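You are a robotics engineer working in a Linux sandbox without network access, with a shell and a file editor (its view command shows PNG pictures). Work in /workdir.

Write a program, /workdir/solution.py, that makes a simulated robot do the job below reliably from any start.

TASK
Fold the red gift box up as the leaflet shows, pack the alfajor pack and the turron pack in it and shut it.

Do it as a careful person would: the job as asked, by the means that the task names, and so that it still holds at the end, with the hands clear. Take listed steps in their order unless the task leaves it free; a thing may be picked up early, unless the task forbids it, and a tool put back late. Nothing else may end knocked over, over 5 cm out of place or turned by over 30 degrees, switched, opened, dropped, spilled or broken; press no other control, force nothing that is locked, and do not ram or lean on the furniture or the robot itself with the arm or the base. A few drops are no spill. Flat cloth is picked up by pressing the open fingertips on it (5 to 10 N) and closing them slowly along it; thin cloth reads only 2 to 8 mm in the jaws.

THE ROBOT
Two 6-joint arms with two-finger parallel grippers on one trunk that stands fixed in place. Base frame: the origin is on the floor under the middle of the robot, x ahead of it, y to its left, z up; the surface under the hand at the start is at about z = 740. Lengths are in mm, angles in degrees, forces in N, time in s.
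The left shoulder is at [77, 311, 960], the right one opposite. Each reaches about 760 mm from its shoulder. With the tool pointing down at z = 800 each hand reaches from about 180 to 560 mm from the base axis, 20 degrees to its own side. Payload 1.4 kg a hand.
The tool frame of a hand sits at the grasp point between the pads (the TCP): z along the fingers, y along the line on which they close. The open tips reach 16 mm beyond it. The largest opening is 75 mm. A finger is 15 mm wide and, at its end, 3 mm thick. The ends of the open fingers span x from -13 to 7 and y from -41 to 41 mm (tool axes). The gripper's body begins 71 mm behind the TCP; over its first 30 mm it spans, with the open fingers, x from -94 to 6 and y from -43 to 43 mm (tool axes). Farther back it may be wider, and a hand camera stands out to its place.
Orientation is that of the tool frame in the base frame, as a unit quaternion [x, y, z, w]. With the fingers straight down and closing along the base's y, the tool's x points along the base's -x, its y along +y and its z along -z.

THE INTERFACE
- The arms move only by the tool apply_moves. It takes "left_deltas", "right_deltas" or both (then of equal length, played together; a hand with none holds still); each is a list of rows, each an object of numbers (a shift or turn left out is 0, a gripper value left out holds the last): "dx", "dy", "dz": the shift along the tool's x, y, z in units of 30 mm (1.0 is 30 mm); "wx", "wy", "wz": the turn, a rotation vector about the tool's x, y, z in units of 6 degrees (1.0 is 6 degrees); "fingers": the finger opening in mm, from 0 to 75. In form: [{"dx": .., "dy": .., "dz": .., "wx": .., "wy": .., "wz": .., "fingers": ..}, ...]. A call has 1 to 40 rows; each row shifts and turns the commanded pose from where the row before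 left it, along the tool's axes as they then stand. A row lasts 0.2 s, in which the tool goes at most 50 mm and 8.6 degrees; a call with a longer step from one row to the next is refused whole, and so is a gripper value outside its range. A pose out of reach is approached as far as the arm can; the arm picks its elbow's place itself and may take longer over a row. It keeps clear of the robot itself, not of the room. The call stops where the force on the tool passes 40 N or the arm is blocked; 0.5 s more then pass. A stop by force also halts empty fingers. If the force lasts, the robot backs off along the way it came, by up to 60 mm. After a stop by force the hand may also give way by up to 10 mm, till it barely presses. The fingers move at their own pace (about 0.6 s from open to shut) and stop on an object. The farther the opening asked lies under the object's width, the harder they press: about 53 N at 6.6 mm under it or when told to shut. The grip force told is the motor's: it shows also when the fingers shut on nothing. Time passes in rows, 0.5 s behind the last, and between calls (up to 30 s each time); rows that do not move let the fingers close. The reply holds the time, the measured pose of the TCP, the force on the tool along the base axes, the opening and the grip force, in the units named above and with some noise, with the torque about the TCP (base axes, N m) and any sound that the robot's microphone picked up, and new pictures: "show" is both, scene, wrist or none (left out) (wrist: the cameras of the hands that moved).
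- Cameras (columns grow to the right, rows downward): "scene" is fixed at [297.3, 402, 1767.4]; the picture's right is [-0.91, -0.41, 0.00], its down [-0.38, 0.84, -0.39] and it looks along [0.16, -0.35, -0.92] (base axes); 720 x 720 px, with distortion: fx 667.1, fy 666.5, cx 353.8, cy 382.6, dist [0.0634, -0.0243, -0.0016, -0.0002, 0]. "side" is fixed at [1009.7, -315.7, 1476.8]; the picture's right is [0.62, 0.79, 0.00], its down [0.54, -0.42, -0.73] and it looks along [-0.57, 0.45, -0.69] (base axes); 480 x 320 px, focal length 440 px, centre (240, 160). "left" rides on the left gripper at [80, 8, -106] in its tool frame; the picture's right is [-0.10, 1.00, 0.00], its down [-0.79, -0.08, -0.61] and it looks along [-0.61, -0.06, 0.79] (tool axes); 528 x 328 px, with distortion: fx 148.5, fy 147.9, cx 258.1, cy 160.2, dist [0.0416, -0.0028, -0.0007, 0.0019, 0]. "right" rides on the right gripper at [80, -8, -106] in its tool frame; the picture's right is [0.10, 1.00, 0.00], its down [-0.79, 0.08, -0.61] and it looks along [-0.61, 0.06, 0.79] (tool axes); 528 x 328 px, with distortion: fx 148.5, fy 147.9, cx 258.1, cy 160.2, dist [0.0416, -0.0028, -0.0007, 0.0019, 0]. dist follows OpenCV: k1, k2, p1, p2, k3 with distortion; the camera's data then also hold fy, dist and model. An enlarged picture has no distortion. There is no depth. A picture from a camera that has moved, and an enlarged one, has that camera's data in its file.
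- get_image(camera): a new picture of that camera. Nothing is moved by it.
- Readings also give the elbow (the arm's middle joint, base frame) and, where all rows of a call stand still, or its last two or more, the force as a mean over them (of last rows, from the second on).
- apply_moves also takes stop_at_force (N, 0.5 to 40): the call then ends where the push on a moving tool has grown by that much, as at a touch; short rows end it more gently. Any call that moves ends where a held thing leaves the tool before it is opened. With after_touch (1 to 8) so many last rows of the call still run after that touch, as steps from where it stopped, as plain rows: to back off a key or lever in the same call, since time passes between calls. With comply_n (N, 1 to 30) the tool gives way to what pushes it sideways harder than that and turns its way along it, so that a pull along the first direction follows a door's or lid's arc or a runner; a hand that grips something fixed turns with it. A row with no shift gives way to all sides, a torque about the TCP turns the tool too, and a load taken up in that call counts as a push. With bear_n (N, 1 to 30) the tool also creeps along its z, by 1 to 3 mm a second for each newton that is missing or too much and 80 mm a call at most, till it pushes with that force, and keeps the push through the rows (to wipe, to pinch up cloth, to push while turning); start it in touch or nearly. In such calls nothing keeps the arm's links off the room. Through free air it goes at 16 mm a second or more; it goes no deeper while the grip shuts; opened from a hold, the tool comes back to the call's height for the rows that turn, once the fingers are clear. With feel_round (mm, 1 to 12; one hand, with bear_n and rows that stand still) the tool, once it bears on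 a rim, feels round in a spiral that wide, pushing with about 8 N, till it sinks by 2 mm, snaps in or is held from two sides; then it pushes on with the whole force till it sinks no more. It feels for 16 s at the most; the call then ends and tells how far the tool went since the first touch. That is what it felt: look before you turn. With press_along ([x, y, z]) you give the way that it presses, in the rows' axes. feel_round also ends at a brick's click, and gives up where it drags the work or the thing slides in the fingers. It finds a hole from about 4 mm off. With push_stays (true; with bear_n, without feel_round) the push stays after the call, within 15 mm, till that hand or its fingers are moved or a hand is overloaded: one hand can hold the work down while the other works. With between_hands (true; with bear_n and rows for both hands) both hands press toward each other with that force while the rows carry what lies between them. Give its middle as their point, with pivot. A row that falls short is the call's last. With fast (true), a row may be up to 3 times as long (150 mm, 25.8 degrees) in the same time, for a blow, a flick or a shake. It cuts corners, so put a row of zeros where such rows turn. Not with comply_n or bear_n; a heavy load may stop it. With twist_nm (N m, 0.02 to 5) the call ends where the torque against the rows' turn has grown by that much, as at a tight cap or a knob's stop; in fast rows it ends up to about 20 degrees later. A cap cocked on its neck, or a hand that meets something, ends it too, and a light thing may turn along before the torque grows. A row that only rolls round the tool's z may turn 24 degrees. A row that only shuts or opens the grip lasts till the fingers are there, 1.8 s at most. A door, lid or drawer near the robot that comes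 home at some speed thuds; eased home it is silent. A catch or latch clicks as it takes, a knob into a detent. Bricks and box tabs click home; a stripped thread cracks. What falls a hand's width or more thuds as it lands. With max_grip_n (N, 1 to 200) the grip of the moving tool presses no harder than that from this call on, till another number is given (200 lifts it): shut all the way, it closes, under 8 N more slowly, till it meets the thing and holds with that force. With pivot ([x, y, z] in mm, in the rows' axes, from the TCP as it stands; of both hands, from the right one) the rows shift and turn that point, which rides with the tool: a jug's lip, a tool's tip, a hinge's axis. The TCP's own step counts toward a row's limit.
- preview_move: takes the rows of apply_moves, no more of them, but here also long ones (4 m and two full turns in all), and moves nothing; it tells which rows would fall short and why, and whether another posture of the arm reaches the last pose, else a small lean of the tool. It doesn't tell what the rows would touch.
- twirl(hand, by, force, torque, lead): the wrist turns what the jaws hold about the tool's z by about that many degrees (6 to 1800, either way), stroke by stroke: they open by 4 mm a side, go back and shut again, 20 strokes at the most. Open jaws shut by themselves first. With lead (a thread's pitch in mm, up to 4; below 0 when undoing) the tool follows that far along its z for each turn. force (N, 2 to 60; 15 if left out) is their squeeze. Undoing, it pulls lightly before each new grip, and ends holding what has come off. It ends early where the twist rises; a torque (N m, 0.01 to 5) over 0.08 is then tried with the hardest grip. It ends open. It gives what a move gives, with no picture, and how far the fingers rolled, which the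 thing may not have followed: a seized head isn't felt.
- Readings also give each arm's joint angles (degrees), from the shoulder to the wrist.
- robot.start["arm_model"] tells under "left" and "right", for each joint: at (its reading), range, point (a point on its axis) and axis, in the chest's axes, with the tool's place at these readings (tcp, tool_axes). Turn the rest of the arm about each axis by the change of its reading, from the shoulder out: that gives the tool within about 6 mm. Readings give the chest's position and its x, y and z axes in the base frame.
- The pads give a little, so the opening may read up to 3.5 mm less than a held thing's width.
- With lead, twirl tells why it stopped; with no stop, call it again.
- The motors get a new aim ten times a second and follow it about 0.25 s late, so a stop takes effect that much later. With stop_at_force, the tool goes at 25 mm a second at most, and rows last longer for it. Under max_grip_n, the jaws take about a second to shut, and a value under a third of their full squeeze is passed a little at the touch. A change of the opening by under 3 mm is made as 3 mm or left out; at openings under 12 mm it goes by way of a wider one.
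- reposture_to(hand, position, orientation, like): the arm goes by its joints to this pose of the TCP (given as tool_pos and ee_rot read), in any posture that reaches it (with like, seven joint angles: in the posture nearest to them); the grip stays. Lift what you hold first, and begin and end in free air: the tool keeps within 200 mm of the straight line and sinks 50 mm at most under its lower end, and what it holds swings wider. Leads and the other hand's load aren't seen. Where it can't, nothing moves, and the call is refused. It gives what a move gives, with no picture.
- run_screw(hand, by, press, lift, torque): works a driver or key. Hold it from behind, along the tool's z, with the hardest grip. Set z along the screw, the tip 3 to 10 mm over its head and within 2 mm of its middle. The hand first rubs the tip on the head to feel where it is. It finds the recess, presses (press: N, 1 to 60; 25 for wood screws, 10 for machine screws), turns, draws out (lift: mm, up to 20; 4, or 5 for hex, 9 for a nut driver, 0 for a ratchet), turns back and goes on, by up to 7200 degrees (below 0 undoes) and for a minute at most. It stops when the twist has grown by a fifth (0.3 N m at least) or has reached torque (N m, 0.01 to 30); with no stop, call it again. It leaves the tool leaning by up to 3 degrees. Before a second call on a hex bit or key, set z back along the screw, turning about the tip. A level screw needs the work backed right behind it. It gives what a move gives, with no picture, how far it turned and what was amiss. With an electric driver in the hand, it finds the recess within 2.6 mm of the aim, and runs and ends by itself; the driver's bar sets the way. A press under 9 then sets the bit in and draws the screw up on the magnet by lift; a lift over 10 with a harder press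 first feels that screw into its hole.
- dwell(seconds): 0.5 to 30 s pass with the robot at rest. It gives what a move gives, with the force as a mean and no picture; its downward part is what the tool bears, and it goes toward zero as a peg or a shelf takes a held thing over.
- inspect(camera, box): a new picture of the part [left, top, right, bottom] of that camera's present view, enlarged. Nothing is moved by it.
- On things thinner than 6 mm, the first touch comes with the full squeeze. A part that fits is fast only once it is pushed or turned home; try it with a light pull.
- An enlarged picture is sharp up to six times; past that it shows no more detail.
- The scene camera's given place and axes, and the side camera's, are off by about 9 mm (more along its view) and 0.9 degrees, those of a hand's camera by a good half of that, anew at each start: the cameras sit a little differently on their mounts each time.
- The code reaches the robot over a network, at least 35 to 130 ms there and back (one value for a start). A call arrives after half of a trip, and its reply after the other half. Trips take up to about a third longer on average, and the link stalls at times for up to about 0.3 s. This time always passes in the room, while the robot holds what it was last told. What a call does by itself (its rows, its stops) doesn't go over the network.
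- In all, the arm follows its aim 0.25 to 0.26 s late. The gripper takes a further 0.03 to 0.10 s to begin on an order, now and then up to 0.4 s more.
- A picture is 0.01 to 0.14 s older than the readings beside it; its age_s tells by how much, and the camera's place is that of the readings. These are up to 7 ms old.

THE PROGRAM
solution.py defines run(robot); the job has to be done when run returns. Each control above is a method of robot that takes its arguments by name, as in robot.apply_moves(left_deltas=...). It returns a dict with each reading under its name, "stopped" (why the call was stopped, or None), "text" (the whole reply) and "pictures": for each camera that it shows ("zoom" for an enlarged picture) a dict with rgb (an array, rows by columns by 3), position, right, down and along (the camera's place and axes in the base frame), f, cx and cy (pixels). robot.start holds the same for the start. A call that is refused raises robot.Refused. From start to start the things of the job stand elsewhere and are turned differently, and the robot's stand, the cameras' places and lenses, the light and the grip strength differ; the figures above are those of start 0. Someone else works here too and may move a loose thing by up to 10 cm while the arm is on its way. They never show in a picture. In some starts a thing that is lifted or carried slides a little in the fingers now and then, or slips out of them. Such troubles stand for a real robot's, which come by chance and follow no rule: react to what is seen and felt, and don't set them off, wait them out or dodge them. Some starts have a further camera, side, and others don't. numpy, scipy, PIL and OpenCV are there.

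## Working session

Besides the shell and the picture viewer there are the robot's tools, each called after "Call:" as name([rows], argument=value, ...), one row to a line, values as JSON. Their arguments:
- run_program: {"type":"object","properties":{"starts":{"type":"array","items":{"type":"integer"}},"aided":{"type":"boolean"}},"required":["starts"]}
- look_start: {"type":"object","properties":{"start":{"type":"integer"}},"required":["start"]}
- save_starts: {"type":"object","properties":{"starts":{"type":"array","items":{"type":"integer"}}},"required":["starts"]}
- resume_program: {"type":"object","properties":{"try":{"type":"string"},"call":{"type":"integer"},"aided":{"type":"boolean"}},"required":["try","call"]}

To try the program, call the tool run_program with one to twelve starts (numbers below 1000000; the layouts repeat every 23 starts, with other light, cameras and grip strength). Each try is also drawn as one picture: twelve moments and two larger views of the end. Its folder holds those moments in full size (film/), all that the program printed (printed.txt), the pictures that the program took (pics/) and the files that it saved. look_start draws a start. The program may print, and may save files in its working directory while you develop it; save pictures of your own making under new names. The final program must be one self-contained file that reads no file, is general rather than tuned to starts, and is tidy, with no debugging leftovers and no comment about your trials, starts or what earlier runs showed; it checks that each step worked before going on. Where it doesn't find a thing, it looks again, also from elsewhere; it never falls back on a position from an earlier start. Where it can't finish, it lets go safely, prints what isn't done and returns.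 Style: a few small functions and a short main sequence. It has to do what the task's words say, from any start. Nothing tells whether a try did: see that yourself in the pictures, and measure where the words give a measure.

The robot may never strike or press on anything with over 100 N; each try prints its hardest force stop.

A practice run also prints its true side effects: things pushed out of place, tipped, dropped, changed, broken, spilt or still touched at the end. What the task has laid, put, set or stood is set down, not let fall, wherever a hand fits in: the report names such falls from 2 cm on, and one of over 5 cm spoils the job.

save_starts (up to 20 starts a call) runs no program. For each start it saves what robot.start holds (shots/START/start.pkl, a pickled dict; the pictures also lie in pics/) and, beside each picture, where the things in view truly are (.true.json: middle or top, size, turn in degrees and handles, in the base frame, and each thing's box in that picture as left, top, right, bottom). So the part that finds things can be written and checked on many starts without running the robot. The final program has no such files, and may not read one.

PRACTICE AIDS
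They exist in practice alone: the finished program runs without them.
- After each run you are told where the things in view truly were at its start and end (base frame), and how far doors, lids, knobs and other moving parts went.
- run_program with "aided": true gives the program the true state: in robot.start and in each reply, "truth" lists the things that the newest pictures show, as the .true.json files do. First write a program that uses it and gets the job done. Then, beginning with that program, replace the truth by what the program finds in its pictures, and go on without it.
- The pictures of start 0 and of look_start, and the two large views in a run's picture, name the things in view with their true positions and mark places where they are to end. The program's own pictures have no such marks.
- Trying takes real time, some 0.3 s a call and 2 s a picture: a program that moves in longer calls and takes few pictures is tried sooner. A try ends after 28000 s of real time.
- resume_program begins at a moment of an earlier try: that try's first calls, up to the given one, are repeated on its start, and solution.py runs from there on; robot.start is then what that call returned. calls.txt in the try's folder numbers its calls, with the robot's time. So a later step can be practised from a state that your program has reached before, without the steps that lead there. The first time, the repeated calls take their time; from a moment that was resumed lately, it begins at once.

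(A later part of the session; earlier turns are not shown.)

```bash
cd /workdir && cat src/e_fold.py src/z_main.py; cat build.py dev.py lg.sh
```

```text
# ---------------------------------------------------------------- bending creases

class Touch(NamedTuple):
    """A fingertip's place in the plane across a crease: out along the flat panel and up from its underside.

    The fingers point in, slope degrees below the flat panel; aside is how far that fingertip lies outside the tool's axis.
    """
    out: float
    up: float
    slope: float
    force: tuple = (0, 0)
    fingers: float = 0
    aside: float = 0


def across(job, arm, panel, offset, touches, least=0):
    """Goals for touches, offset along a panel's crease. The hand leans along the crease as little as its reach allows."""
    parent, crease, way, _ = PANELS[panel]
    frame = fold(job.box, job.angles)[parent]
    origin = place(frame, (*crease, 0) + offset * abs(np.cross(Z, way)))
    out, up = frame[:3, :3] @ way, frame[:3, 2]
    side = np.cross(up, out)
    side *= np.sign(side @ (origin - arm.shoulder))
    choices = sorted(product(range(0, 49, 12), range(least, 49, 12)), key=sum)

    def goal(touch, leans):
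        lean = np.interp(touch.slope, (20, 80), leans)
        along = -cos(lean) * (cos(touch.slope) * out + sin(touch.slope) * up) + sin(lean) * side
        tip = origin + touch.out * out + (touch.up + 6 * sin(lean) * sin(touch.slope)) * up
        finger = np.sign(np.cross(side, -up) @ out) * touch.aside
        return Goal(tool(tip, along, side, finger), touch.fingers, touch.force[0] * out + touch.force[1] * up, finger)

    return within_reach(arm, ([goal(touch, leans) for touch in touches] for leans in choices))


def pushing(angle, radius, slope, force=2):
    """The shut fingertips behind a panel that is bent by this angle."""
    return Touch(radius * cos(angle) + 4 * sin(angle), radius * sin(angle) - 4 * cos(angle) + CARD / 2, slope,
                 (-force * sin(angle), force * cos(angle)))


def hover(job, plan, height=50, eyes=()):
    """Bring the hands over the first goals that plan() gives, and follow the box if it is no longer there."""
    for _ in range(3):
        job.rig.move({arm: within_reach(arm, ([Goal(raised(goal.pose, height + by), goal.fingers) for by in (more, 0)] for more in (50, 25, 0)), 3)
                      for arm, goal in plan().items()}, FAST)
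        if locate(job, eyes) < 15:
            return
    raise Failed("the box does not stay in its place")


def let_go(job, arm, height=90):
    T = arm.true()
    job.rig.move({arm: [Goal(raised(T, 8)), Goal(raised(T, height))]})


def pinch_up(job, panel, offset, length, angle=55):
    """Bend a flat panel open with one hand: a fingertip bears down by the crease, the other grips the edge, and the hand tilts."""
    arm, width = job.rig.left, length + 10

    def astride(up, press=0, fingers=width):
        return Touch(length / 2 - 1, CARD / 2 + up, 87.5, (0, -press), fingers)

    def tilted(by, fingers=length - 12):
        return Touch(-7, CARD, 87.5 + by, (0, -22 - by / 12), fingers, -length / 2 - 1.2 - 3.5 * cos(by))

    touches = [astride(0, 6), astride(0, 6, length - 12), astride(0, 18, length - 12), *map(tilted, (0, 2, 4, 7, *np.linspace(10, angle, 10))),
               tilted(angle, width), tilted(angle, width)._replace(up=25, force=(0, 0))]
    hover(job, lambda: {arm: across(job, arm, panel, offset, touches)[0]}, 30, [arm])
    press(job, {arm: across(job, arm, panel, offset, touches)[0]}, 0)
    path = across(job, arm, panel, offset, touches)
    job.rig.move({arm: path[1:3]}, SLOW, max_grip_n=11)  #D
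    job.rig.move({arm: path[3:7]}, SLOW, max_grip_n=11)  #D
    path = path[6:]  #D
    job.rig.move({arm: path[1:-2]}, SLOW, max_grip_n=11)
    held = arm.opening > length - 7.5
    dev.zoom(job.rig, arm.true()[:3, 3], 120)  #D
    job.rig.move({arm: path[-2:]}, max_grip_n=200)
    let_go(job, arm, 60)
    if not held:
        raise Failed(f"the {panel} slipped off the fingertip")
    job.angles[panel] = 26


def crease(job, arm, path, back, seconds=6):
    """Push a panel along the path, give its crease time to set, and ease off along the way back."""
    job.rig.move({arm: path}, 15)
    dev.zoom(job.rig, job.box[:3, 3], 260)  #D
    job.rig.wait(seconds)
    job.rig.move({arm: back})


def loosen_front(job):
    park(job, job.rig.right)
    pinch_up(job, "front", -25, 65)


def loosen_flap(job):
    pinch_up(job, "flap", 0, 57.4)


def raise_back_wall(job):
    """The right hand holds the floor down. The left swings the lid up taut by its flap, then pushes the wall itself over."""
    left, right = job.rig.arms

    def holding():
        return across(job, right, "front", 0, [Touch(-34, CARD + 2, 46, (0, -16))])[0]

    def by_flap(angle, pull=0, fingers=0, depth=33):
        slope = max(38, angle - 14)
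        return Touch(180 * cos(angle) + depth * cos(slope), 180 * sin(angle) + depth * sin(slope) + CARD / 2, slope,
                     (pull * cos(angle), pull * sin(angle)), fingers)

    swing = [by_flap(0, 0, 44, 70), by_flap(0, 0, 44), by_flap(0), *(by_flap(a, 4.5) for a in range(5, 106, 10))]
    swing += [by_flap(90, 2), by_flap(75, 1), by_flap(62), by_flap(62, 0, 40), by_flap(60, 0, 40, 80)]
    hover(job, lambda: {right: holding(), left: across(job, left, "back", 0, swing)[0]})
    press(job, {right: holding()})
    path = across(job, left, "back", 0, swing)
    job.rig.move({left: path[:3]})
    if left.opening < 1:
        raise Failed("the flap is not between the fingers")
    crease(job, left, path[3:-5], path[-5:], 3)
    under = [Touch(215, 165, 35), Touch(150, 85, 15), Touch(60, 40, 14)]
    arc = [pushing(angle, 55, slope, 3) for angle, slope in ((50, 14), (65, 20), (80, 32), (95, 44), (110, 48), (125, 52), (140, 55))]
    path = across(job, left, "back", 0, under + arc + arc[-2:2:-1] + [Touch(20, 58, 40), Touch(150, 110, 50)])
    job.rig.move({left: path[:3]})
    crease(job, left, path[3:-5], path[-5:])
    job.angles.update(back=80, flap=0)
    locate(job, free=["back", "lid", "flap"])
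    let_go(job, right)
    if job.angles["back"] < 60:
        raise Failed("the back wall does not stand")


def raise_front_wall(job):
    left, right = job.rig.arms

    def holding():
        return Goal(resting(job.box @ tool((-25, 21, 0), (sin(18), 0, -cos(18)), X), 0, CARD), 0, -14 * Z)

    job.rig.move({left: [Goal(job.box @ tool(tip, X - Z, X)) for tip in ((30, 230, 260), (30, 0, 260))]}, FAST)
    job.rig.move({left: [Goal(raised(holding().pose, 30))], right: across(job, right, "front", -25, [Touch(80, 60, 48)])}, FAST)
    press(job, {left: holding()})
    arc = [pushing(angle, 52, 48, 1 + angle / 60) for angle in range(20, 141, 15)]
    path = across(job, right, "front", -25, [Touch(80, 35, 48), Touch(77, 5, 48), Touch(54, 5, 48)] + arc + arc[-3:2:-2] + [Touch(60, 70, 48)])
    crease(job, right, path[:-4], path[-4:])
    job.angles["front"] = 82
    locate(job, free=["front"])
    if job.angles["front"] < 65:
        raise Failed("the front wall does not stand")
    let_go(job, left, 200)
    park(job, right)


# ---------------------------------------------------------------- ears and side walls

def outward(arm):
    """The side of the box, along its x, that is this arm's once the lid stands away from the robot."""
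    return -arm.side


def by_front_wall(job, course, seconds=0):
    """Grip the front wall with the left hand and take the box through the poses course() gives; rest at the middle one."""
    arm = job.rig.left

    def path(lean):
        grip = fold(np.eye(4), job.angles)["front"] @ tool((-24, -98, CARD / 2), (sin(lean), cos(lean), 0), X)
        poses = course()
        return [Goal(job.box @ grip @ pose(-45 * Z), 36), Goal(job.box @ grip, 36), Goal(job.box @ grip, 0), Goal(job.box @ grip, 0),
                *(Goal(box @ grip, 0) for box in poses), Goal(poses[-1] @ grip, 30), Goal(poses[-1] @ grip @ pose(-45 * Z), 30),
                Goal(poses[-1] @ pose(-40 * Y) @ grip @ pose(-60 * Z), 30)]

    def best():
        return within_reach(arm, [path(lean) for lean in (0, 15, 30, 45, -15)])

    hover(job, lambda: {arm: best()[0]}, 0, [arm])
    goals, end = best(), course()[-1]
    job.rig.move({arm: goals[:4]})
    if arm.opening < 1:
        raise Failed("the front wall is not between the fingers")
    crease(job, arm, goals[4:-9], goals[-9:], seconds) if seconds else job.rig.move({arm: goals[4:]})
    job.box = end
    dev.zoom(job.rig, job.box[:3, 3], 260)  #D


def sliding(start, target):
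    turn = wrap(yaw_of(target) - yaw_of(start))
    return [on_table(*(start + k * (target - start))[:2, 3], yaw_of(start) + k * turn) for k in np.linspace(0, 1, 8)]


def rolling(box, side):
    """Poses that tip the box onto a flat side wall and back, which bends that wall's crease."""
    return [box @ about((side * 93.2, 0, 0), side * angle * Y) for angle in (*range(10, 61, 10), *range(50, -1, -10))]


def station(job, y, room):
    """A place for the box with its lid away from the robot, at least this far from what lies to the right."""
    return on_table(min(max(400, job.near + 85), job.far - 245), max(y, job.right + room), -76)


def turn_box(job):
    def course():
        target = station(job, 130, 250)
        aside = on_table(*target[:2, 3], yaw_of(job.box))
        return sliding(job.box, aside)[1::3] + sliding(aside, target)

    by_front_wall(job, course)
    park(job, job.rig.left)


def fold_ears(job, arm, helper):
    """Sweep both ears of the arm's side in, while the helper pins the other side wall to the table."""
    s = outward(arm)
    side = "right" if s > 0 else "left"
    ears = ("front", 1, 50, 0.3), ("back", -1, 38, 0.57)

    def sweep(wall, toward, slope, forward):
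        ear, y = f"{side} {wall} ear", -toward * 99

        def behind(angle, radius=42, gap=3, force=1):
            frame = fold(job.box, {**job.angles, ear: angle})[ear]
            tip = place(frame, (s * (90 + radius), y, -gap))
            along = job.box[:3, :3] @ (-s * cos(slope), forward, -sin(slope))
            return Goal(tool(tip, along, Z), 0, force * frame[:3, 2])

        return [behind(0, 75, 16, 0), behind(0, 47, 16, 0), behind(0, 47), *map(behind, range(15, 136, 15)), behind(105), behind(75, 42, 12, 0), behind(60, 50, 50, 0)]

    def holding():
        return pressing(helper, place(job.box, (-s * 185, -10, 0)), -14 * Z)

    hover(job, lambda: {arm: sweep(*ears[0])[0], helper: holding()}, 30, [arm])
    press(job, {helper: holding()})
    for wall, *how in ears:
        path = sweep(wall, *how)
        crease(job, arm, path[:-3], path[-3:], 4)
        job.angles[f"{side} {wall} ear"] = 78
    let_go(job, helper, 60)
    locate(job, [arm], [f"{side} front ear", f"{side} back ear"])
    let_go(job, arm, 60)


def fold_left_ears(job):
    fold_ears(job, job.rig.left, job.rig.right)


def fold_right_ears(job):
    fold_ears(job, job.rig.right, job.rig.left)
    park(job, job.rig.right)


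def lock_side(job, arm, helper):
    """Push the outer wall up with one finger, roll the inner wall over with the other, and squeeze its tabs home."""
    s = outward(arm)
    side = "right" if s > 0 else "left"

    def holding():
        return Goal(resting(job.box @ tool((-s * 20, 0, 0), (s * sin(36), 0, -cos(36)), s * X), 0, CARD), 0, -14 * Z)

    def fork(slope, up, fingers):
        return Touch(0, up, slope, (-1.5, 0), fingers, fingers / 2)

    touches = [Touch(140, 55, 25), Touch(64, 26, 25), *(pushing(*at) for at in ((35, 62, 23), (48, 62, 20), (62, 60, 17), (76, 56, 14), (92, 52, 12)))]
    touches += [fork(12, 52, 24), fork(12, 52, 48), *(fork(slope, 51, 48) for slope in range(12, 89, 19))]
    touches += [fork(88, up, fingers) for up, fingers in ((44, 44), (38, 36), (33, 27), (29, 18))]
    touches += [fork(89, 27, 10)._replace(fingers=0)] * 2 + [fork(89, 27, 10)._replace(fingers=30), fork(89, 100, 10)._replace(fingers=30)]

    def path():
        return across(job, arm, f"{side} outer", -10, touches, 24)

    hover(job, lambda: {arm: path()[0], helper: Goal(holding().pose @ pose(-80 * Z), 0)}, 10, [arm])
    press(job, {helper: holding()})
    goals = path()
    for a, b in ((0, 4), (4, 7), (7, 11), (11, 14), (14, 18)):  #D
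        job.rig.move({arm: goals[a:b]}, 12, max_grip_n=25)  #D
        dev.zoom(job.rig, job.box[:3, 3], 150, "side")  #D
    said = job.rig.move({arm: goals[18:-2]}, 12, max_grip_n=25)
    dev.zoom(job.rig, job.box[:3, 3], 150, "side")  #D
    job.rig.move({arm: goals[-2:]}, max_grip_n=200)
    job.rig.move({helper: [Goal(raised(holding().pose @ pose(-back * Z), 5)) for back in (0, 90)]})
    job.angles.update({f"{side} {part}": 90 for part in ("outer", "top", "inner", "front ear", "back ear")}, front=89, back=89)
    park(job, job.rig.right)
    locate(job)
    if "click" not in said:
        dev.log("no click")  #D


def close_right_side(job):
    by_front_wall(job, lambda: rolling(job.box, 1), 3)
    job.angles["right outer"] = 33
    lock_side(job, job.rig.right, job.rig.left)


def close_left_side(job):
    def course():
        target = station(job, 60, 160)
        return sliding(job.box, target)[1::2] + rolling(target, -1)

    by_front_wall(job, course, 3)
    job.angles["left outer"] = 33
    lock_side(job, job.rig.left, job.rig.right)


# ---------------------------------------------------------------- the job

def clear_hands(job):
    """Open the hands, draw them back along their fingers and park them."""
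    rig = job.rig
    rig.move({arm: [Goal(arm.true(), min(75, arm.opening + 15))] for arm in rig.arms}, max_grip_n=200)
    for arm in rig.arms:
        rig.move({arm: within_reach(arm, [[Goal(arm.true() @ pose(-back * Z))] for back in (60, 30, 0)], 1)})
        park(job, arm)


def attempt(job, action, tries=3):
    """Do a step, and begin it anew if it goes wrong. Returns what went wrong last, if it never worked."""
    for _ in range(tries):
        try:
            return action(job)
        except (Failed, job.rig.robot.Refused) as trouble:
            dev.log("FAILED", action.__name__, trouble)  #D
            reason = str(trouble)
            if action.__name__ not in dev.retry: return reason  #D
            clear_hands(job)
    return reason


def run(robot):
    robot = dev.wrap(robot)  #D
    job = Job(robot)
    steps = [("finding the box", survey),
             ("calibrating the arms", learn_arms),
             ("laying out the box", lay_out),
             ("loosening the front wall", loosen_front),
             ("loosening the tuck flap", loosen_flap),
             ("raising the back wall", raise_back_wall),
             ("raising the front wall", raise_front_wall),
             ("turning the box", turn_box),
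             ("folding the left ears", fold_left_ears),
             ("folding the right ears", fold_right_ears),
             ("closing the right side", close_right_side),
             ("closing the left side", close_left_side)]
    steps = dev.begin(job, [(f.__name__, f) for _, f in steps])  #D
    for done, (name, action) in enumerate(steps):
        dev.save(name, job)  #D
        trouble = attempt(job, action)
        if trouble:
            print(f"Stopped while {name}: {trouble}. Not done: {', '.join(name for name, _ in steps[done:])}.")
            return
    dev.save("end", job)  #D
"""build.py [final] [last=<step name>] [state.pkl ...]"""
import sys,glob
args=sys.argv[1:]
src=''.join(open(f).read() for f in sorted(glob.glob('src/*.py')))
if 'final' in args:
    out=''.join(l for l in src.splitlines(True) if not l.rstrip().endswith('#D'))
else:
    last=next((a[5:] for a in args if a.startswith('last=')),None)
    states=[open(a,'rb').read() for a in args if a.endswith('.pkl')]
    retry=next((a[6:] for a in args if a.startswith('retry=')),'loosen_front loosen_flap')
    if retry=='all': retry=' '.join(l[4:].split('(')[0] for l in src.splitlines() if l.startswith('def '))
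    out=f'RETRY={retry!r}\nLAST={last!r}\nSTATES={states!r}\n'+open('dev.py').read()+src
open('solution.py','w').write(out); compile(out,'solution.py','exec'); print(len(out.splitlines()),'lines')
# dev-only helper, pasted in front of the program by build.py
import json as _json, pickle as _pickle, time as _time, numpy as _np
_np.set_printoptions(precision=1,suppress=True,linewidth=220)
class Dev:
    def __init__(s):
        s.f=open('log.txt','w'); s.calls=0; s.truth={}; s.clock=0; s.n=0; s.retry=RETRY
    def log(s,*a): print(f'[{s.calls} {s.clock:.0f}s]',*a,file=s.f,flush=True)
    def wrap(s,robot):
        class W:
            start=robot.start; Refused=robot.Refused
            def __getattr__(w,n):
                def f(**kw):
                    r=getattr(robot,n)(**kw); s.calls+=1; s.clock=r.get('clock',s.clock)
                    for t in r.get('truth') or []: s.truth[t['name'].replace('red gift box ','')]=dict(t,call=s.calls)
                    for l in r['text'].split('\n'):
                        if any(k in l for k in('short','stopped','sound','click','heard','thud')): s.log('!!',l[:230])
                    return r
                return f
        return W()
    def moved(s,rig,paths,reply):
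        for arm in paths:
            T=arm.true(force=arm.force); g=paths[arm][-1].pose
            s.log('   ',arm.name[0].upper(),'tip',place(T,(1,0,16)),'off',place(T,(1,0,16))-place(g,(1,0,16)),'F',arm.force,'w',arm.opening)
    def saw(s,reply):
        T={k:t for k,t in s.truth.items() if t['call']==s.calls}
        if T and any(abs(t.get('now',0))>0.9 for t in T.values()):
            b=T.get('red gift box')
            s.log('    truth',(b['centre'],b['yaw'],b['tilt']) if b else '',{k:t['now'] for k,t in T.items() if abs(t.get('now',0))>0.9})
    def snap(s,rig,*cams):
        for c in cams: s.saw(rig.robot.get_image(camera=c))
    def zoom(s,rig,point,mm=160,cam='scene'):
        if cam not in rig.robot.start['pictures'] and cam not in s.cams: return
        v=s.cams[cam]; u,w=v.project(point); h=v.focal[0]*mm/_np.linalg.norm(point-v.pose[:3,3]); H,W=v.red.shape
        s.saw(rig.robot.inspect(camera=cam,box=[int(max(0,u-h)),int(max(0,w-h)),int(min(W,u+h)),int(min(H,w+h))]))
    def save(s,name,job):
        rig=job.rig
        st=dict(calls=s.calls,name=name,scene=rig.scene_pose,arms=[{k:v for k,v in vars(a).items()} for a in rig.arms],job={k:v for k,v in vars(job).items() if k!='rig'},
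                cams={k:{a:b for a,b in vars(v).items() if a not in('rgb','red','warm')}|{'shape':v.red.shape} for k,v in s.cams.items()})
        _pickle.dump(st,open(f'state_{name}.pkl','wb')); s.log('=== state before',name,'call',s.calls)
    def begin(s,job,steps):
        rig=job.rig; r=rig.robot.start
        s.cams={k:View(p) for k,p in (r.get('pictures') or {}).items() if k in('scene','side')}
        first=0
        if r['clock']>1:
            key=_np.r_[r['left_tool_pos'],r['right_tool_pos']]
            st=min((_pickle.loads(b) for b in STATES),key=lambda t:_np.linalg.norm(_np.r_[t['arms'][0]['read'][:3,3],t['arms'][1]['read'][:3,3]]-key))
            rig.scene_pose=st['scene']; s.calls=st['calls']
            for a,d in zip(rig.arms,st['arms']):
                vars(a).update(d)
                if 'drops' in d: a.drop=_np.median(a.__dict__.pop('drops') or [0])
            vars(job).update(st['job']); first=[n for n,_ in steps].index(st['name'])
            for k,d in st['cams'].items():
                v=View.__new__(View); vars(v).update(d); v.red=_np.zeros(d['shape']); s.cams[k]=v
        last=[n for n,_ in steps].index(LAST)+1 if LAST else len(steps)
        return steps[first:last]
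dev=Dev()
#!/bin/bash
# lg.sh [grep-v pattern]: log of the newest run dir
d=$(ls -d /workdir/runs/* | tail -1); echo $d $(date +%T); grep -v -E "${1:-^$}" $d/log.txt | cut -c1-230 | sed 's/  */ /g'
```

```bash
cd /workdir; cat fake.py t11.py; cat load.py montage.py; ls runs; ./lg.sh
```

```text
# offline dry run: ideal robot; per call: joint room, wrist x, wrist gap, gripper gap, lowest body point, panels touched
exec(open('load.py').read())
from scipy.spatial import cKDTree
def _box(x0,x1,y0,y1,z0,z1,d=5):
    g=np.stack(np.meshgrid(*[np.linspace(a,b,max(2,int(abs(b-a)/d)+1)) for a,b in((x0,x1),(y0,y1),(z0,z1))],indexing='ij'),-1)
    m=np.ones(g.shape[:3],bool); m[1:-1,1:-1,1:-1]=False; return g[m]
_BODY=np.concatenate([_box(-95,7,-47,47,-86,-60),_box(75,101,-21,21,-134,-106),_box(-14,75,-4,4,-128,-120),
    np.array([(-44+30*cos(a),30*sin(a),z) for a in range(0,360,12) for z in range(-170,-86,6)])])
_ZS=np.arange(16,-60,-3.)
_FING=np.array([(x,y,z) for z in _ZS for x in np.linspace(np.interp(-z,(-16,35,50),(-5,-50,-95)),7,int(4+(16-z)/4)) for y in(0,np.interp(-z,(-16,10,50),(2.5,7.5,27)))])
def gripper_points(w):
    F=_FING.copy(); F[:,1]=np.minimum(47,F[:,1]+w/2); return np.concatenate([F,F*(1,-1,1),_BODY])
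_SPH=np.array([(cos(a)*cos(b),sin(a)*cos(b),sin(b)) for a in range(0,360,15) for b in range(-75,76,15)])
class Fake:
    class Refused(Exception): pass
    def __init__(s):
        s.T={}; s.w={'left':75,'right':75}; s.track=[]; s.t=0; s.n=0
        for h,sd in(('left',1),('right',-1)): s.T[h]=Arm(h,sd).parked().pose
        s.start=s.reply()
    def reply(s):
        r=dict(text='click',stopped=None,clock=s.t)
        for h in s.T:
            r[h+'_tool_pos']=s.T[h][:3,3]; r[h+'_ee_rot']=Rotation.from_matrix(s.T[h][:3,:3]).as_quat(); r[h+'_contact_force']=[0,0,0]; r[h+'_gripper_width']=max(s.w[h],s.held); r[h+'_grasp_force']=0
        return r
    held=2
    def apply_moves(s,fast=False,**kw):
        import inspect
        rows={h:kw[h+'_deltas'] for h in s.T if h+'_deltas' in kw}; s.n+=1
        who='/'.join(f.function for f in inspect.stack()[2:5][::-1] if f.function not in('trial','<module>'))+':'+''.join(h[0] for h in rows)
        for i in range(len(next(iter(rows.values())))):
            for h,R in rows.items():
                g=lambda *k: np.array([R[i].get(a,0) for a in k]); d,t=g('dx','dy','dz')*30,g('wx','wy','wz')*6
                assert np.linalg.norm(d)<(150 if fast else 50) and np.linalg.norm(t)<(25.8 if fast else 8.6),(d,t)
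                T0=s.T[h]; s.T[h]=s.T[h]@pose(d,t); s.w[h]=R[i].get('fingers',s.w[h]) if kw.get('max_grip_n',200)>15 else max(R[i].get('fingers',s.w[h]),s.hold(h))
            s.t+=.2; s.track.append((s.n,who,dict(s.T),dict(s.w),s.job.box,dict(s.job.angles)))
        s.t+=.5; return s.reply()
    def hold(s,h): return min(s.w[h],66)
    def dwell(s,seconds): s.t+=seconds; return s.reply()
def locate(job,arms=(),free=()):
    for k in free: job.angles.setdefault(k,0)
    return 0
dev.log=lambda *a:None
_press=press
def press(job,goals,height=CARD):
    d={a:a.drop for a in goals}; _press(job,goals,height)
    for a in goals: a.drop=0
def touched(P,box,angles):
    out=set()
    for name,F in fold(box,angles).items():
        if name is None: continue
        q=place(inv(F),P); q=q[abs(q[:,2]-1.5)<3]; c=OUTLINES[name][:,:2].astype(np.float32)
        q=q[(q[:,:2]>c.min(0)).all(1)&(q[:,:2]<c.max(0)).all(1)]
        if any(cv2.pointPolygonTest(c,(float(x),float(y)),False)>0 for x,y,_ in q): out.add(''.join(w[0] for w in name.split()[:-1]).upper()+name.split()[-1])
    return out
def report(job,verbose=False):
    F=job.rig.robot; out={}; hits={}; names={}; last=None
    for n,who,T1,w,box,angles in F.track:
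      for k in((.33,.67,1) if verbose and last else(1,)):
        T={h:last[h]@pose(*[k*v for v in step(last[h],T1[h])]) if last else T1[h] for h in T1}
        W={};G={};A={}
        for a in job.rig.arms:
            q=a.joints(T[a.name]); fr=a.chain(q); W[a.name]=np.linspace(fr[3][:3,3],fr[4][:3,3],5); G[a.name]=place(T[a.name],gripper_points(w[a.name]))
            A[a.name]=(np.concatenate([W[a.name][::2],np.linspace(fr[2][:3,3],fr[3][:3,3],6)])[:,None]+42*_SPH).reshape(-1,3)
        row=[min(np.minimum(a.joints(T[a.name])-LIMITS[0],LIMITS[1]-a.joints(T[a.name])).min() for a in job.rig.arms),
             min(W[h][-1,0] for h in W),min(G[h][G[h][:,2]<930][:,0].min(initial=300) for h in W),np.linalg.norm(W['left'][:,None]-W['right'][None],axis=2).min(),
             min(99,cKDTree(np.r_[G['left'][::3],A['left']]).query(np.r_[G['right'][::3],A['right']],distance_upper_bound=99)[0].min()),min(G[h][2*len(_FING):,2].min() for h in W)-TABLE]
        out[n]=np.minimum(out.get(n,1e9),row); names[n]=who
        if verbose:
            for h in W:
                if h[0] in who.split(':')[1]: hits.setdefault(n,set()).update(h[0]+'.'+x for x in touched(np.r_[G[h][np.r_[_FING[:,2],_FING[:,2],_BODY[:,2]]<0],A[h]],box,angles))
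      last=T1
    if verbose:
        for n,r in out.items():
            if verbose>1 or hits.get(n) or (r<(8,200,145,150,12,8)).any(): print('   ',n,names[n],r.round().astype(int),*sorted(hits.get(n,())))
    A=np.array(list(out.values())); return f'room,wristx,gripx,wristgap,gripgap,bodyz {A.min(0).round().astype(int)} at {np.array(list(out))[A.argmin(0)]} t={F.t:.0f}'
def trial(box,angles,*steps,verbose=False,room=None):
    job=Job(Fake()); job.rig.robot.job=job; job.box=box; job.angles=dict(angles); job.near,job.far,job.right=room or (box[0,3]-125,box[0,3]+245,box[1,3]-165)
    try:
        for s in steps: s(job)
    except Failed as e: print('FAILED',s.__name__,e)
    print(box[:2,3],job.right,report(job,verbose)); return job
exec(open('fake.py').read())
for x,y,r in((400,90,-240),(450,195,30),(400,195,30),(450,90,-240)):
    trial(on_table(x,y,10),{'back':77,'front':26},raise_front_wall,turn_box,fold_left_ears,fold_right_ears,close_right_side,close_left_side,verbose=(x,y) in((400,90),),room=(x-125,x+245,r))
import glob,pickle,json,time
_src=''.join(open(f).read() for f in sorted(glob.glob('/workdir/src/*.py')))
class _Dev:
    def log(s,*a): print(*a)
    def __getattr__(s,n): return lambda *a,**k: None
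dev=_Dev()
exec(_src)
np.set_printoptions(precision=1,suppress=True,linewidth=220)
from montage import montage
def loadpic(p):
    c=json.load(open(p+'.json')); c['rgb']=cv2.imread(p+'.png')[:,:,::-1].copy(); return c
import sys, cv2, numpy as np
def montage(files, out, cols, w=None, labels=None):
    ims=[cv2.imread(f) if isinstance(f,str) else f for f in files]
    if w: ims=[cv2.resize(i,(w,int(i.shape[0]*w/i.shape[1])),interpolation=cv2.INTER_AREA if w<i.shape[1] else cv2.INTER_CUBIC) for i in ims]
    H=max(i.shape[0] for i in ims); W=max(i.shape[1] for i in ims)
    rows=(len(ims)+cols-1)//cols
    M=np.zeros((rows*H,cols*W,3),np.uint8)
    for k,i in enumerate(ims):
        i=i.copy()
        if labels: cv2.putText(i,str(labels[k]),(4,16),0,0.5,(0,255,255),1)
        M[k//cols*H:k//cols*H+i.shape[0],k%cols*W:k%cols*W+i.shape[1]]=i
    cv2.imwrite(out,M)
if __name__=='__main__':
    out,cols,w=sys.argv[1],int(sys.argv[2]),int(sys.argv[3])
    montage(sys.argv[4:],out,cols,w,[f.split('/')[-1][:-4] for f in sys.argv[4:]])
003_start6
004_start0
005_start0
006_start18
007_start18
009_start18
009_start41
009_start64
010_start18
010_start41
010_start64
011_start18
011_start41
012_start18
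012_start41
013_start0
014_start0
015_start18
015_start41
015_start64
016_start41
017_start41
018_start41
019_start0
019_start13
019_start18
020_start0
020_start17
020_start3
020_start6
021_start6
022_start6
023_start6
024_start6
025_start6
026_start6
027_start6
/workdir/runs/027_start6 21:41:55
[115 0s] === state before raise_front_wall call 115
[116 165s] L tip [419.9 114.8 999.1] off [-2.7 2.7 -0.9] F [-0.3 -0.1 0.5] w 0.0
[117 166s] L tip [363.6 129.4 773.9] off [-2.2 2. -1. ] F [ 0.4 -0.1 -0.5] w 0.0
[117 166s] R tip [383.7 -31.9 798.6] off [ 2. -0.2 -1.4] F [ 2. -0.4 -1.2] w 0.0
[118 167s] L tip [364.2 129.3 750.3] off [-1.5 1.8 -0.5] F [-0.3 0.3 1.1] w 0.0
[119 168s] L tip [361.3 130.7 742.1] off [-4.4 3.2 -2.8] F [ 0.3 -0.6 13.5] w 0.0
[119 168s] drop left 1.0
[120 171s] R tip [370.5 69.2 782.5] off [-0.6 -5.1 -3.9] F [ 0.8 -3.9 1.4] w 0.0
[121 171s] truth ([398.0, 121.0, 741.0], 8.0, 0) {'front wall': 117.3, 'back wall': 76.8}
[123 180s] R tip [381.6 -12.5 808.4] off [ 1.9 -0.7 -1.6] F [ 1.9 1. -0.7] w 0.0
[124 180s] truth ([398.0, 121.0, 741.0], 8.0, 0) {'front wall': 69.4, 'back wall': 76.8}
[124 180s] scene fit [392.7 109.4] 5.6 [209, 209] {'front': 70}
[125 183s] L tip [357.4 133. 941. ] off [-1.7 0.9 -1.8] F [-0.9 -0.4 -0.3] w 0.0
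[126 185s] R tip [ 233.1 -478.6 964.1] off [ 3.1 1.4 -0.9] F [-0.7 -0.1 -1.3] w 0.0
[126 185s] === state before turn_box call 126
[127 186s] L tip [365.3 21.9 820. ] off [-0.5 2.8 1. ] F [ 0.2 -0.2 0.2] w 36.0
[128 186s] truth ([398.0, 121.0, 741.0], 8.0, 0) {'front wall': 69.4, 'back wall': 76.7}
[128 186s] scene fit [392.5 109.5] 5.7 [166, 164] {}
[129 186s] truth ([398.0, 121.0, 741.0], 8.0, 0) {'front wall': 69.4, 'back wall': 76.7}
[129 186s] hand fit [390.7 109.6] 5.3 104 {}
[130 189s] L tip [372.6 37.3 776.5] off [-1. 2. -1.6] F [ 1.5 -0.2 1.4] w 2.4
[131 195s] L tip [262.3 137.1 832.6] off [ 0.2 0.7 -0. ] F [ 0. -0.3 0.7] w 30.3
[132 195s] truth ([408.0, 141.0, 741.0], -71.0, 0) {'front wall': 68.9, 'back wall': 73.8}
[133 197s] L tip [228.4 480.3 962. ] off [-1.6 0.3 -3. ] F [1. 0.6 0.7] w 30.3
[133 197s] === state before fold_left_ears call 133
[134 199s] L tip [273.4 268.4 802.4] off [-0.2 -0.1 -0.7] F [0.1 1. 0.4] w 0.0
[134 199s] R tip [434.8 -49. 775.6] off [-0.2 2.9 1.6] F [0.9 0.4 1.3] w 0.0
[135 199s] truth ([408.0, 141.0, 741.0], -71.0, 0) {'front wall': 68.9}
[135 199s] scene fit [403.1 129.6] -73.1 [84, 82] {}
[136 199s] truth ([408.0, 141.0, 741.0], -71.0, 0) {'front wall': 68.9}
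[136 199s] hand fit [402.1 129.3] -72.9 215 {}
[137 201s] R tip [446.8 -48.8 751.2] off [-0. 1.7 1. ] F [ 0.2 -0.4 0.3] w 0.0
[138 202s] R tip [447.4 -49. 745.7] off [0.5 1.5 1.5] F [ 0.2 0.7 18.9] w 0.0
[138 202s] drop right -1.3
[139 203s] !! left hand out of reach, approached as far as the arm can: row 2 (row 2: the arm would meet the robot's body; short by 6.0 mm and 1.0 degrees)
[139 203s] L tip [273.1 265.6 787.8] off [-70.4 87.9 -2.5] F [1. 1.3 0.3] w 0.0
[139 203s] FAILED fold_left_ears a move was cut short: a pose was out of reach
```

View /workdir/start0/pics/000_scene.png

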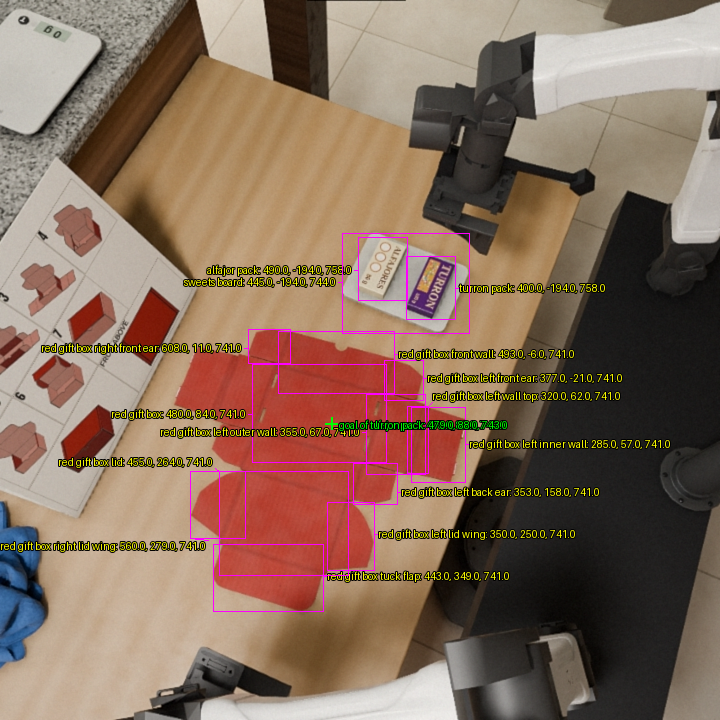

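```bash
cd /workdir && ls runs/027_start6 runs/027_start6/pics runs/027_start6/film; cat runs/027_start6/calls.txt | tail -28 | cut -c1-200; cat runs/027_start6/printed.txt | tail -20 | cut -c1-600
```

```text
runs/027_start6:
calls.txt
film
film.png
log.txt
pics
printed.txt
solution.py
state_fold_left_ears.pkl
state_raise_front_wall.pkl
state_turn_box.pkl

runs/027_start6/film:
00_64s.png
01_75s.png
02_86s.png
03_91s.png
04_106s.png
05_120s.png
06_136s.png
07_158s.png
08_178s.png
09_180s.png
10_197s.png
11_203s.png

runs/027_start6/pics:
147_zoom.json
147_zoom.png
151_scene.json
151_scene.png
155_scene.json
155_scene.png
156_left.json
156_left.png
159_zoom.json
159_zoom.png
163_scene.json
163_scene.png
164_left.json
164_left.png
111 158.0 s dwell
112 160.6 s apply_moves
113 160.7 s get_image
114 162.9 s apply_moves
115 164.7 s apply_moves
116 165.9 s apply_moves
117 166.7 s apply_moves
118 167.9 s apply_moves
119 171.3 s apply_moves
120 171.4 s inspect
121 178.0 s dwell
122 180.2 s apply_moves
123 180.2 s get_image
124 183.2 s apply_moves
125 185.2 s apply_moves
126 186.4 s apply_moves
127 186.5 s get_image
128 186.8 s get_image
129 189.1 s apply_moves
130 194.6 s apply_moves
131 194.6 s inspect
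132 197.0 s apply_moves
133 199.2 s apply_moves
134 199.3 s get_image
135 199.8 s get_image
136 200.8 s apply_moves
137 202.0 s apply_moves
138 203.1 s apply_moves
Stopped while fold_left_ears: a move was cut short: a pose was out of reach. Not done: fold_left_ears, fold_right_ears, close_right_side, close_left_side.
```

```bash
cd /workdir && python3 montage.py v/m.png 2 640 runs/027_start6/pics/147_zoom.png runs/027_start6/film/08_178s.png runs/027_start6/pics/159_zoom.png runs/027_start6/film/11_203s.png
```

```text
(no output)
```

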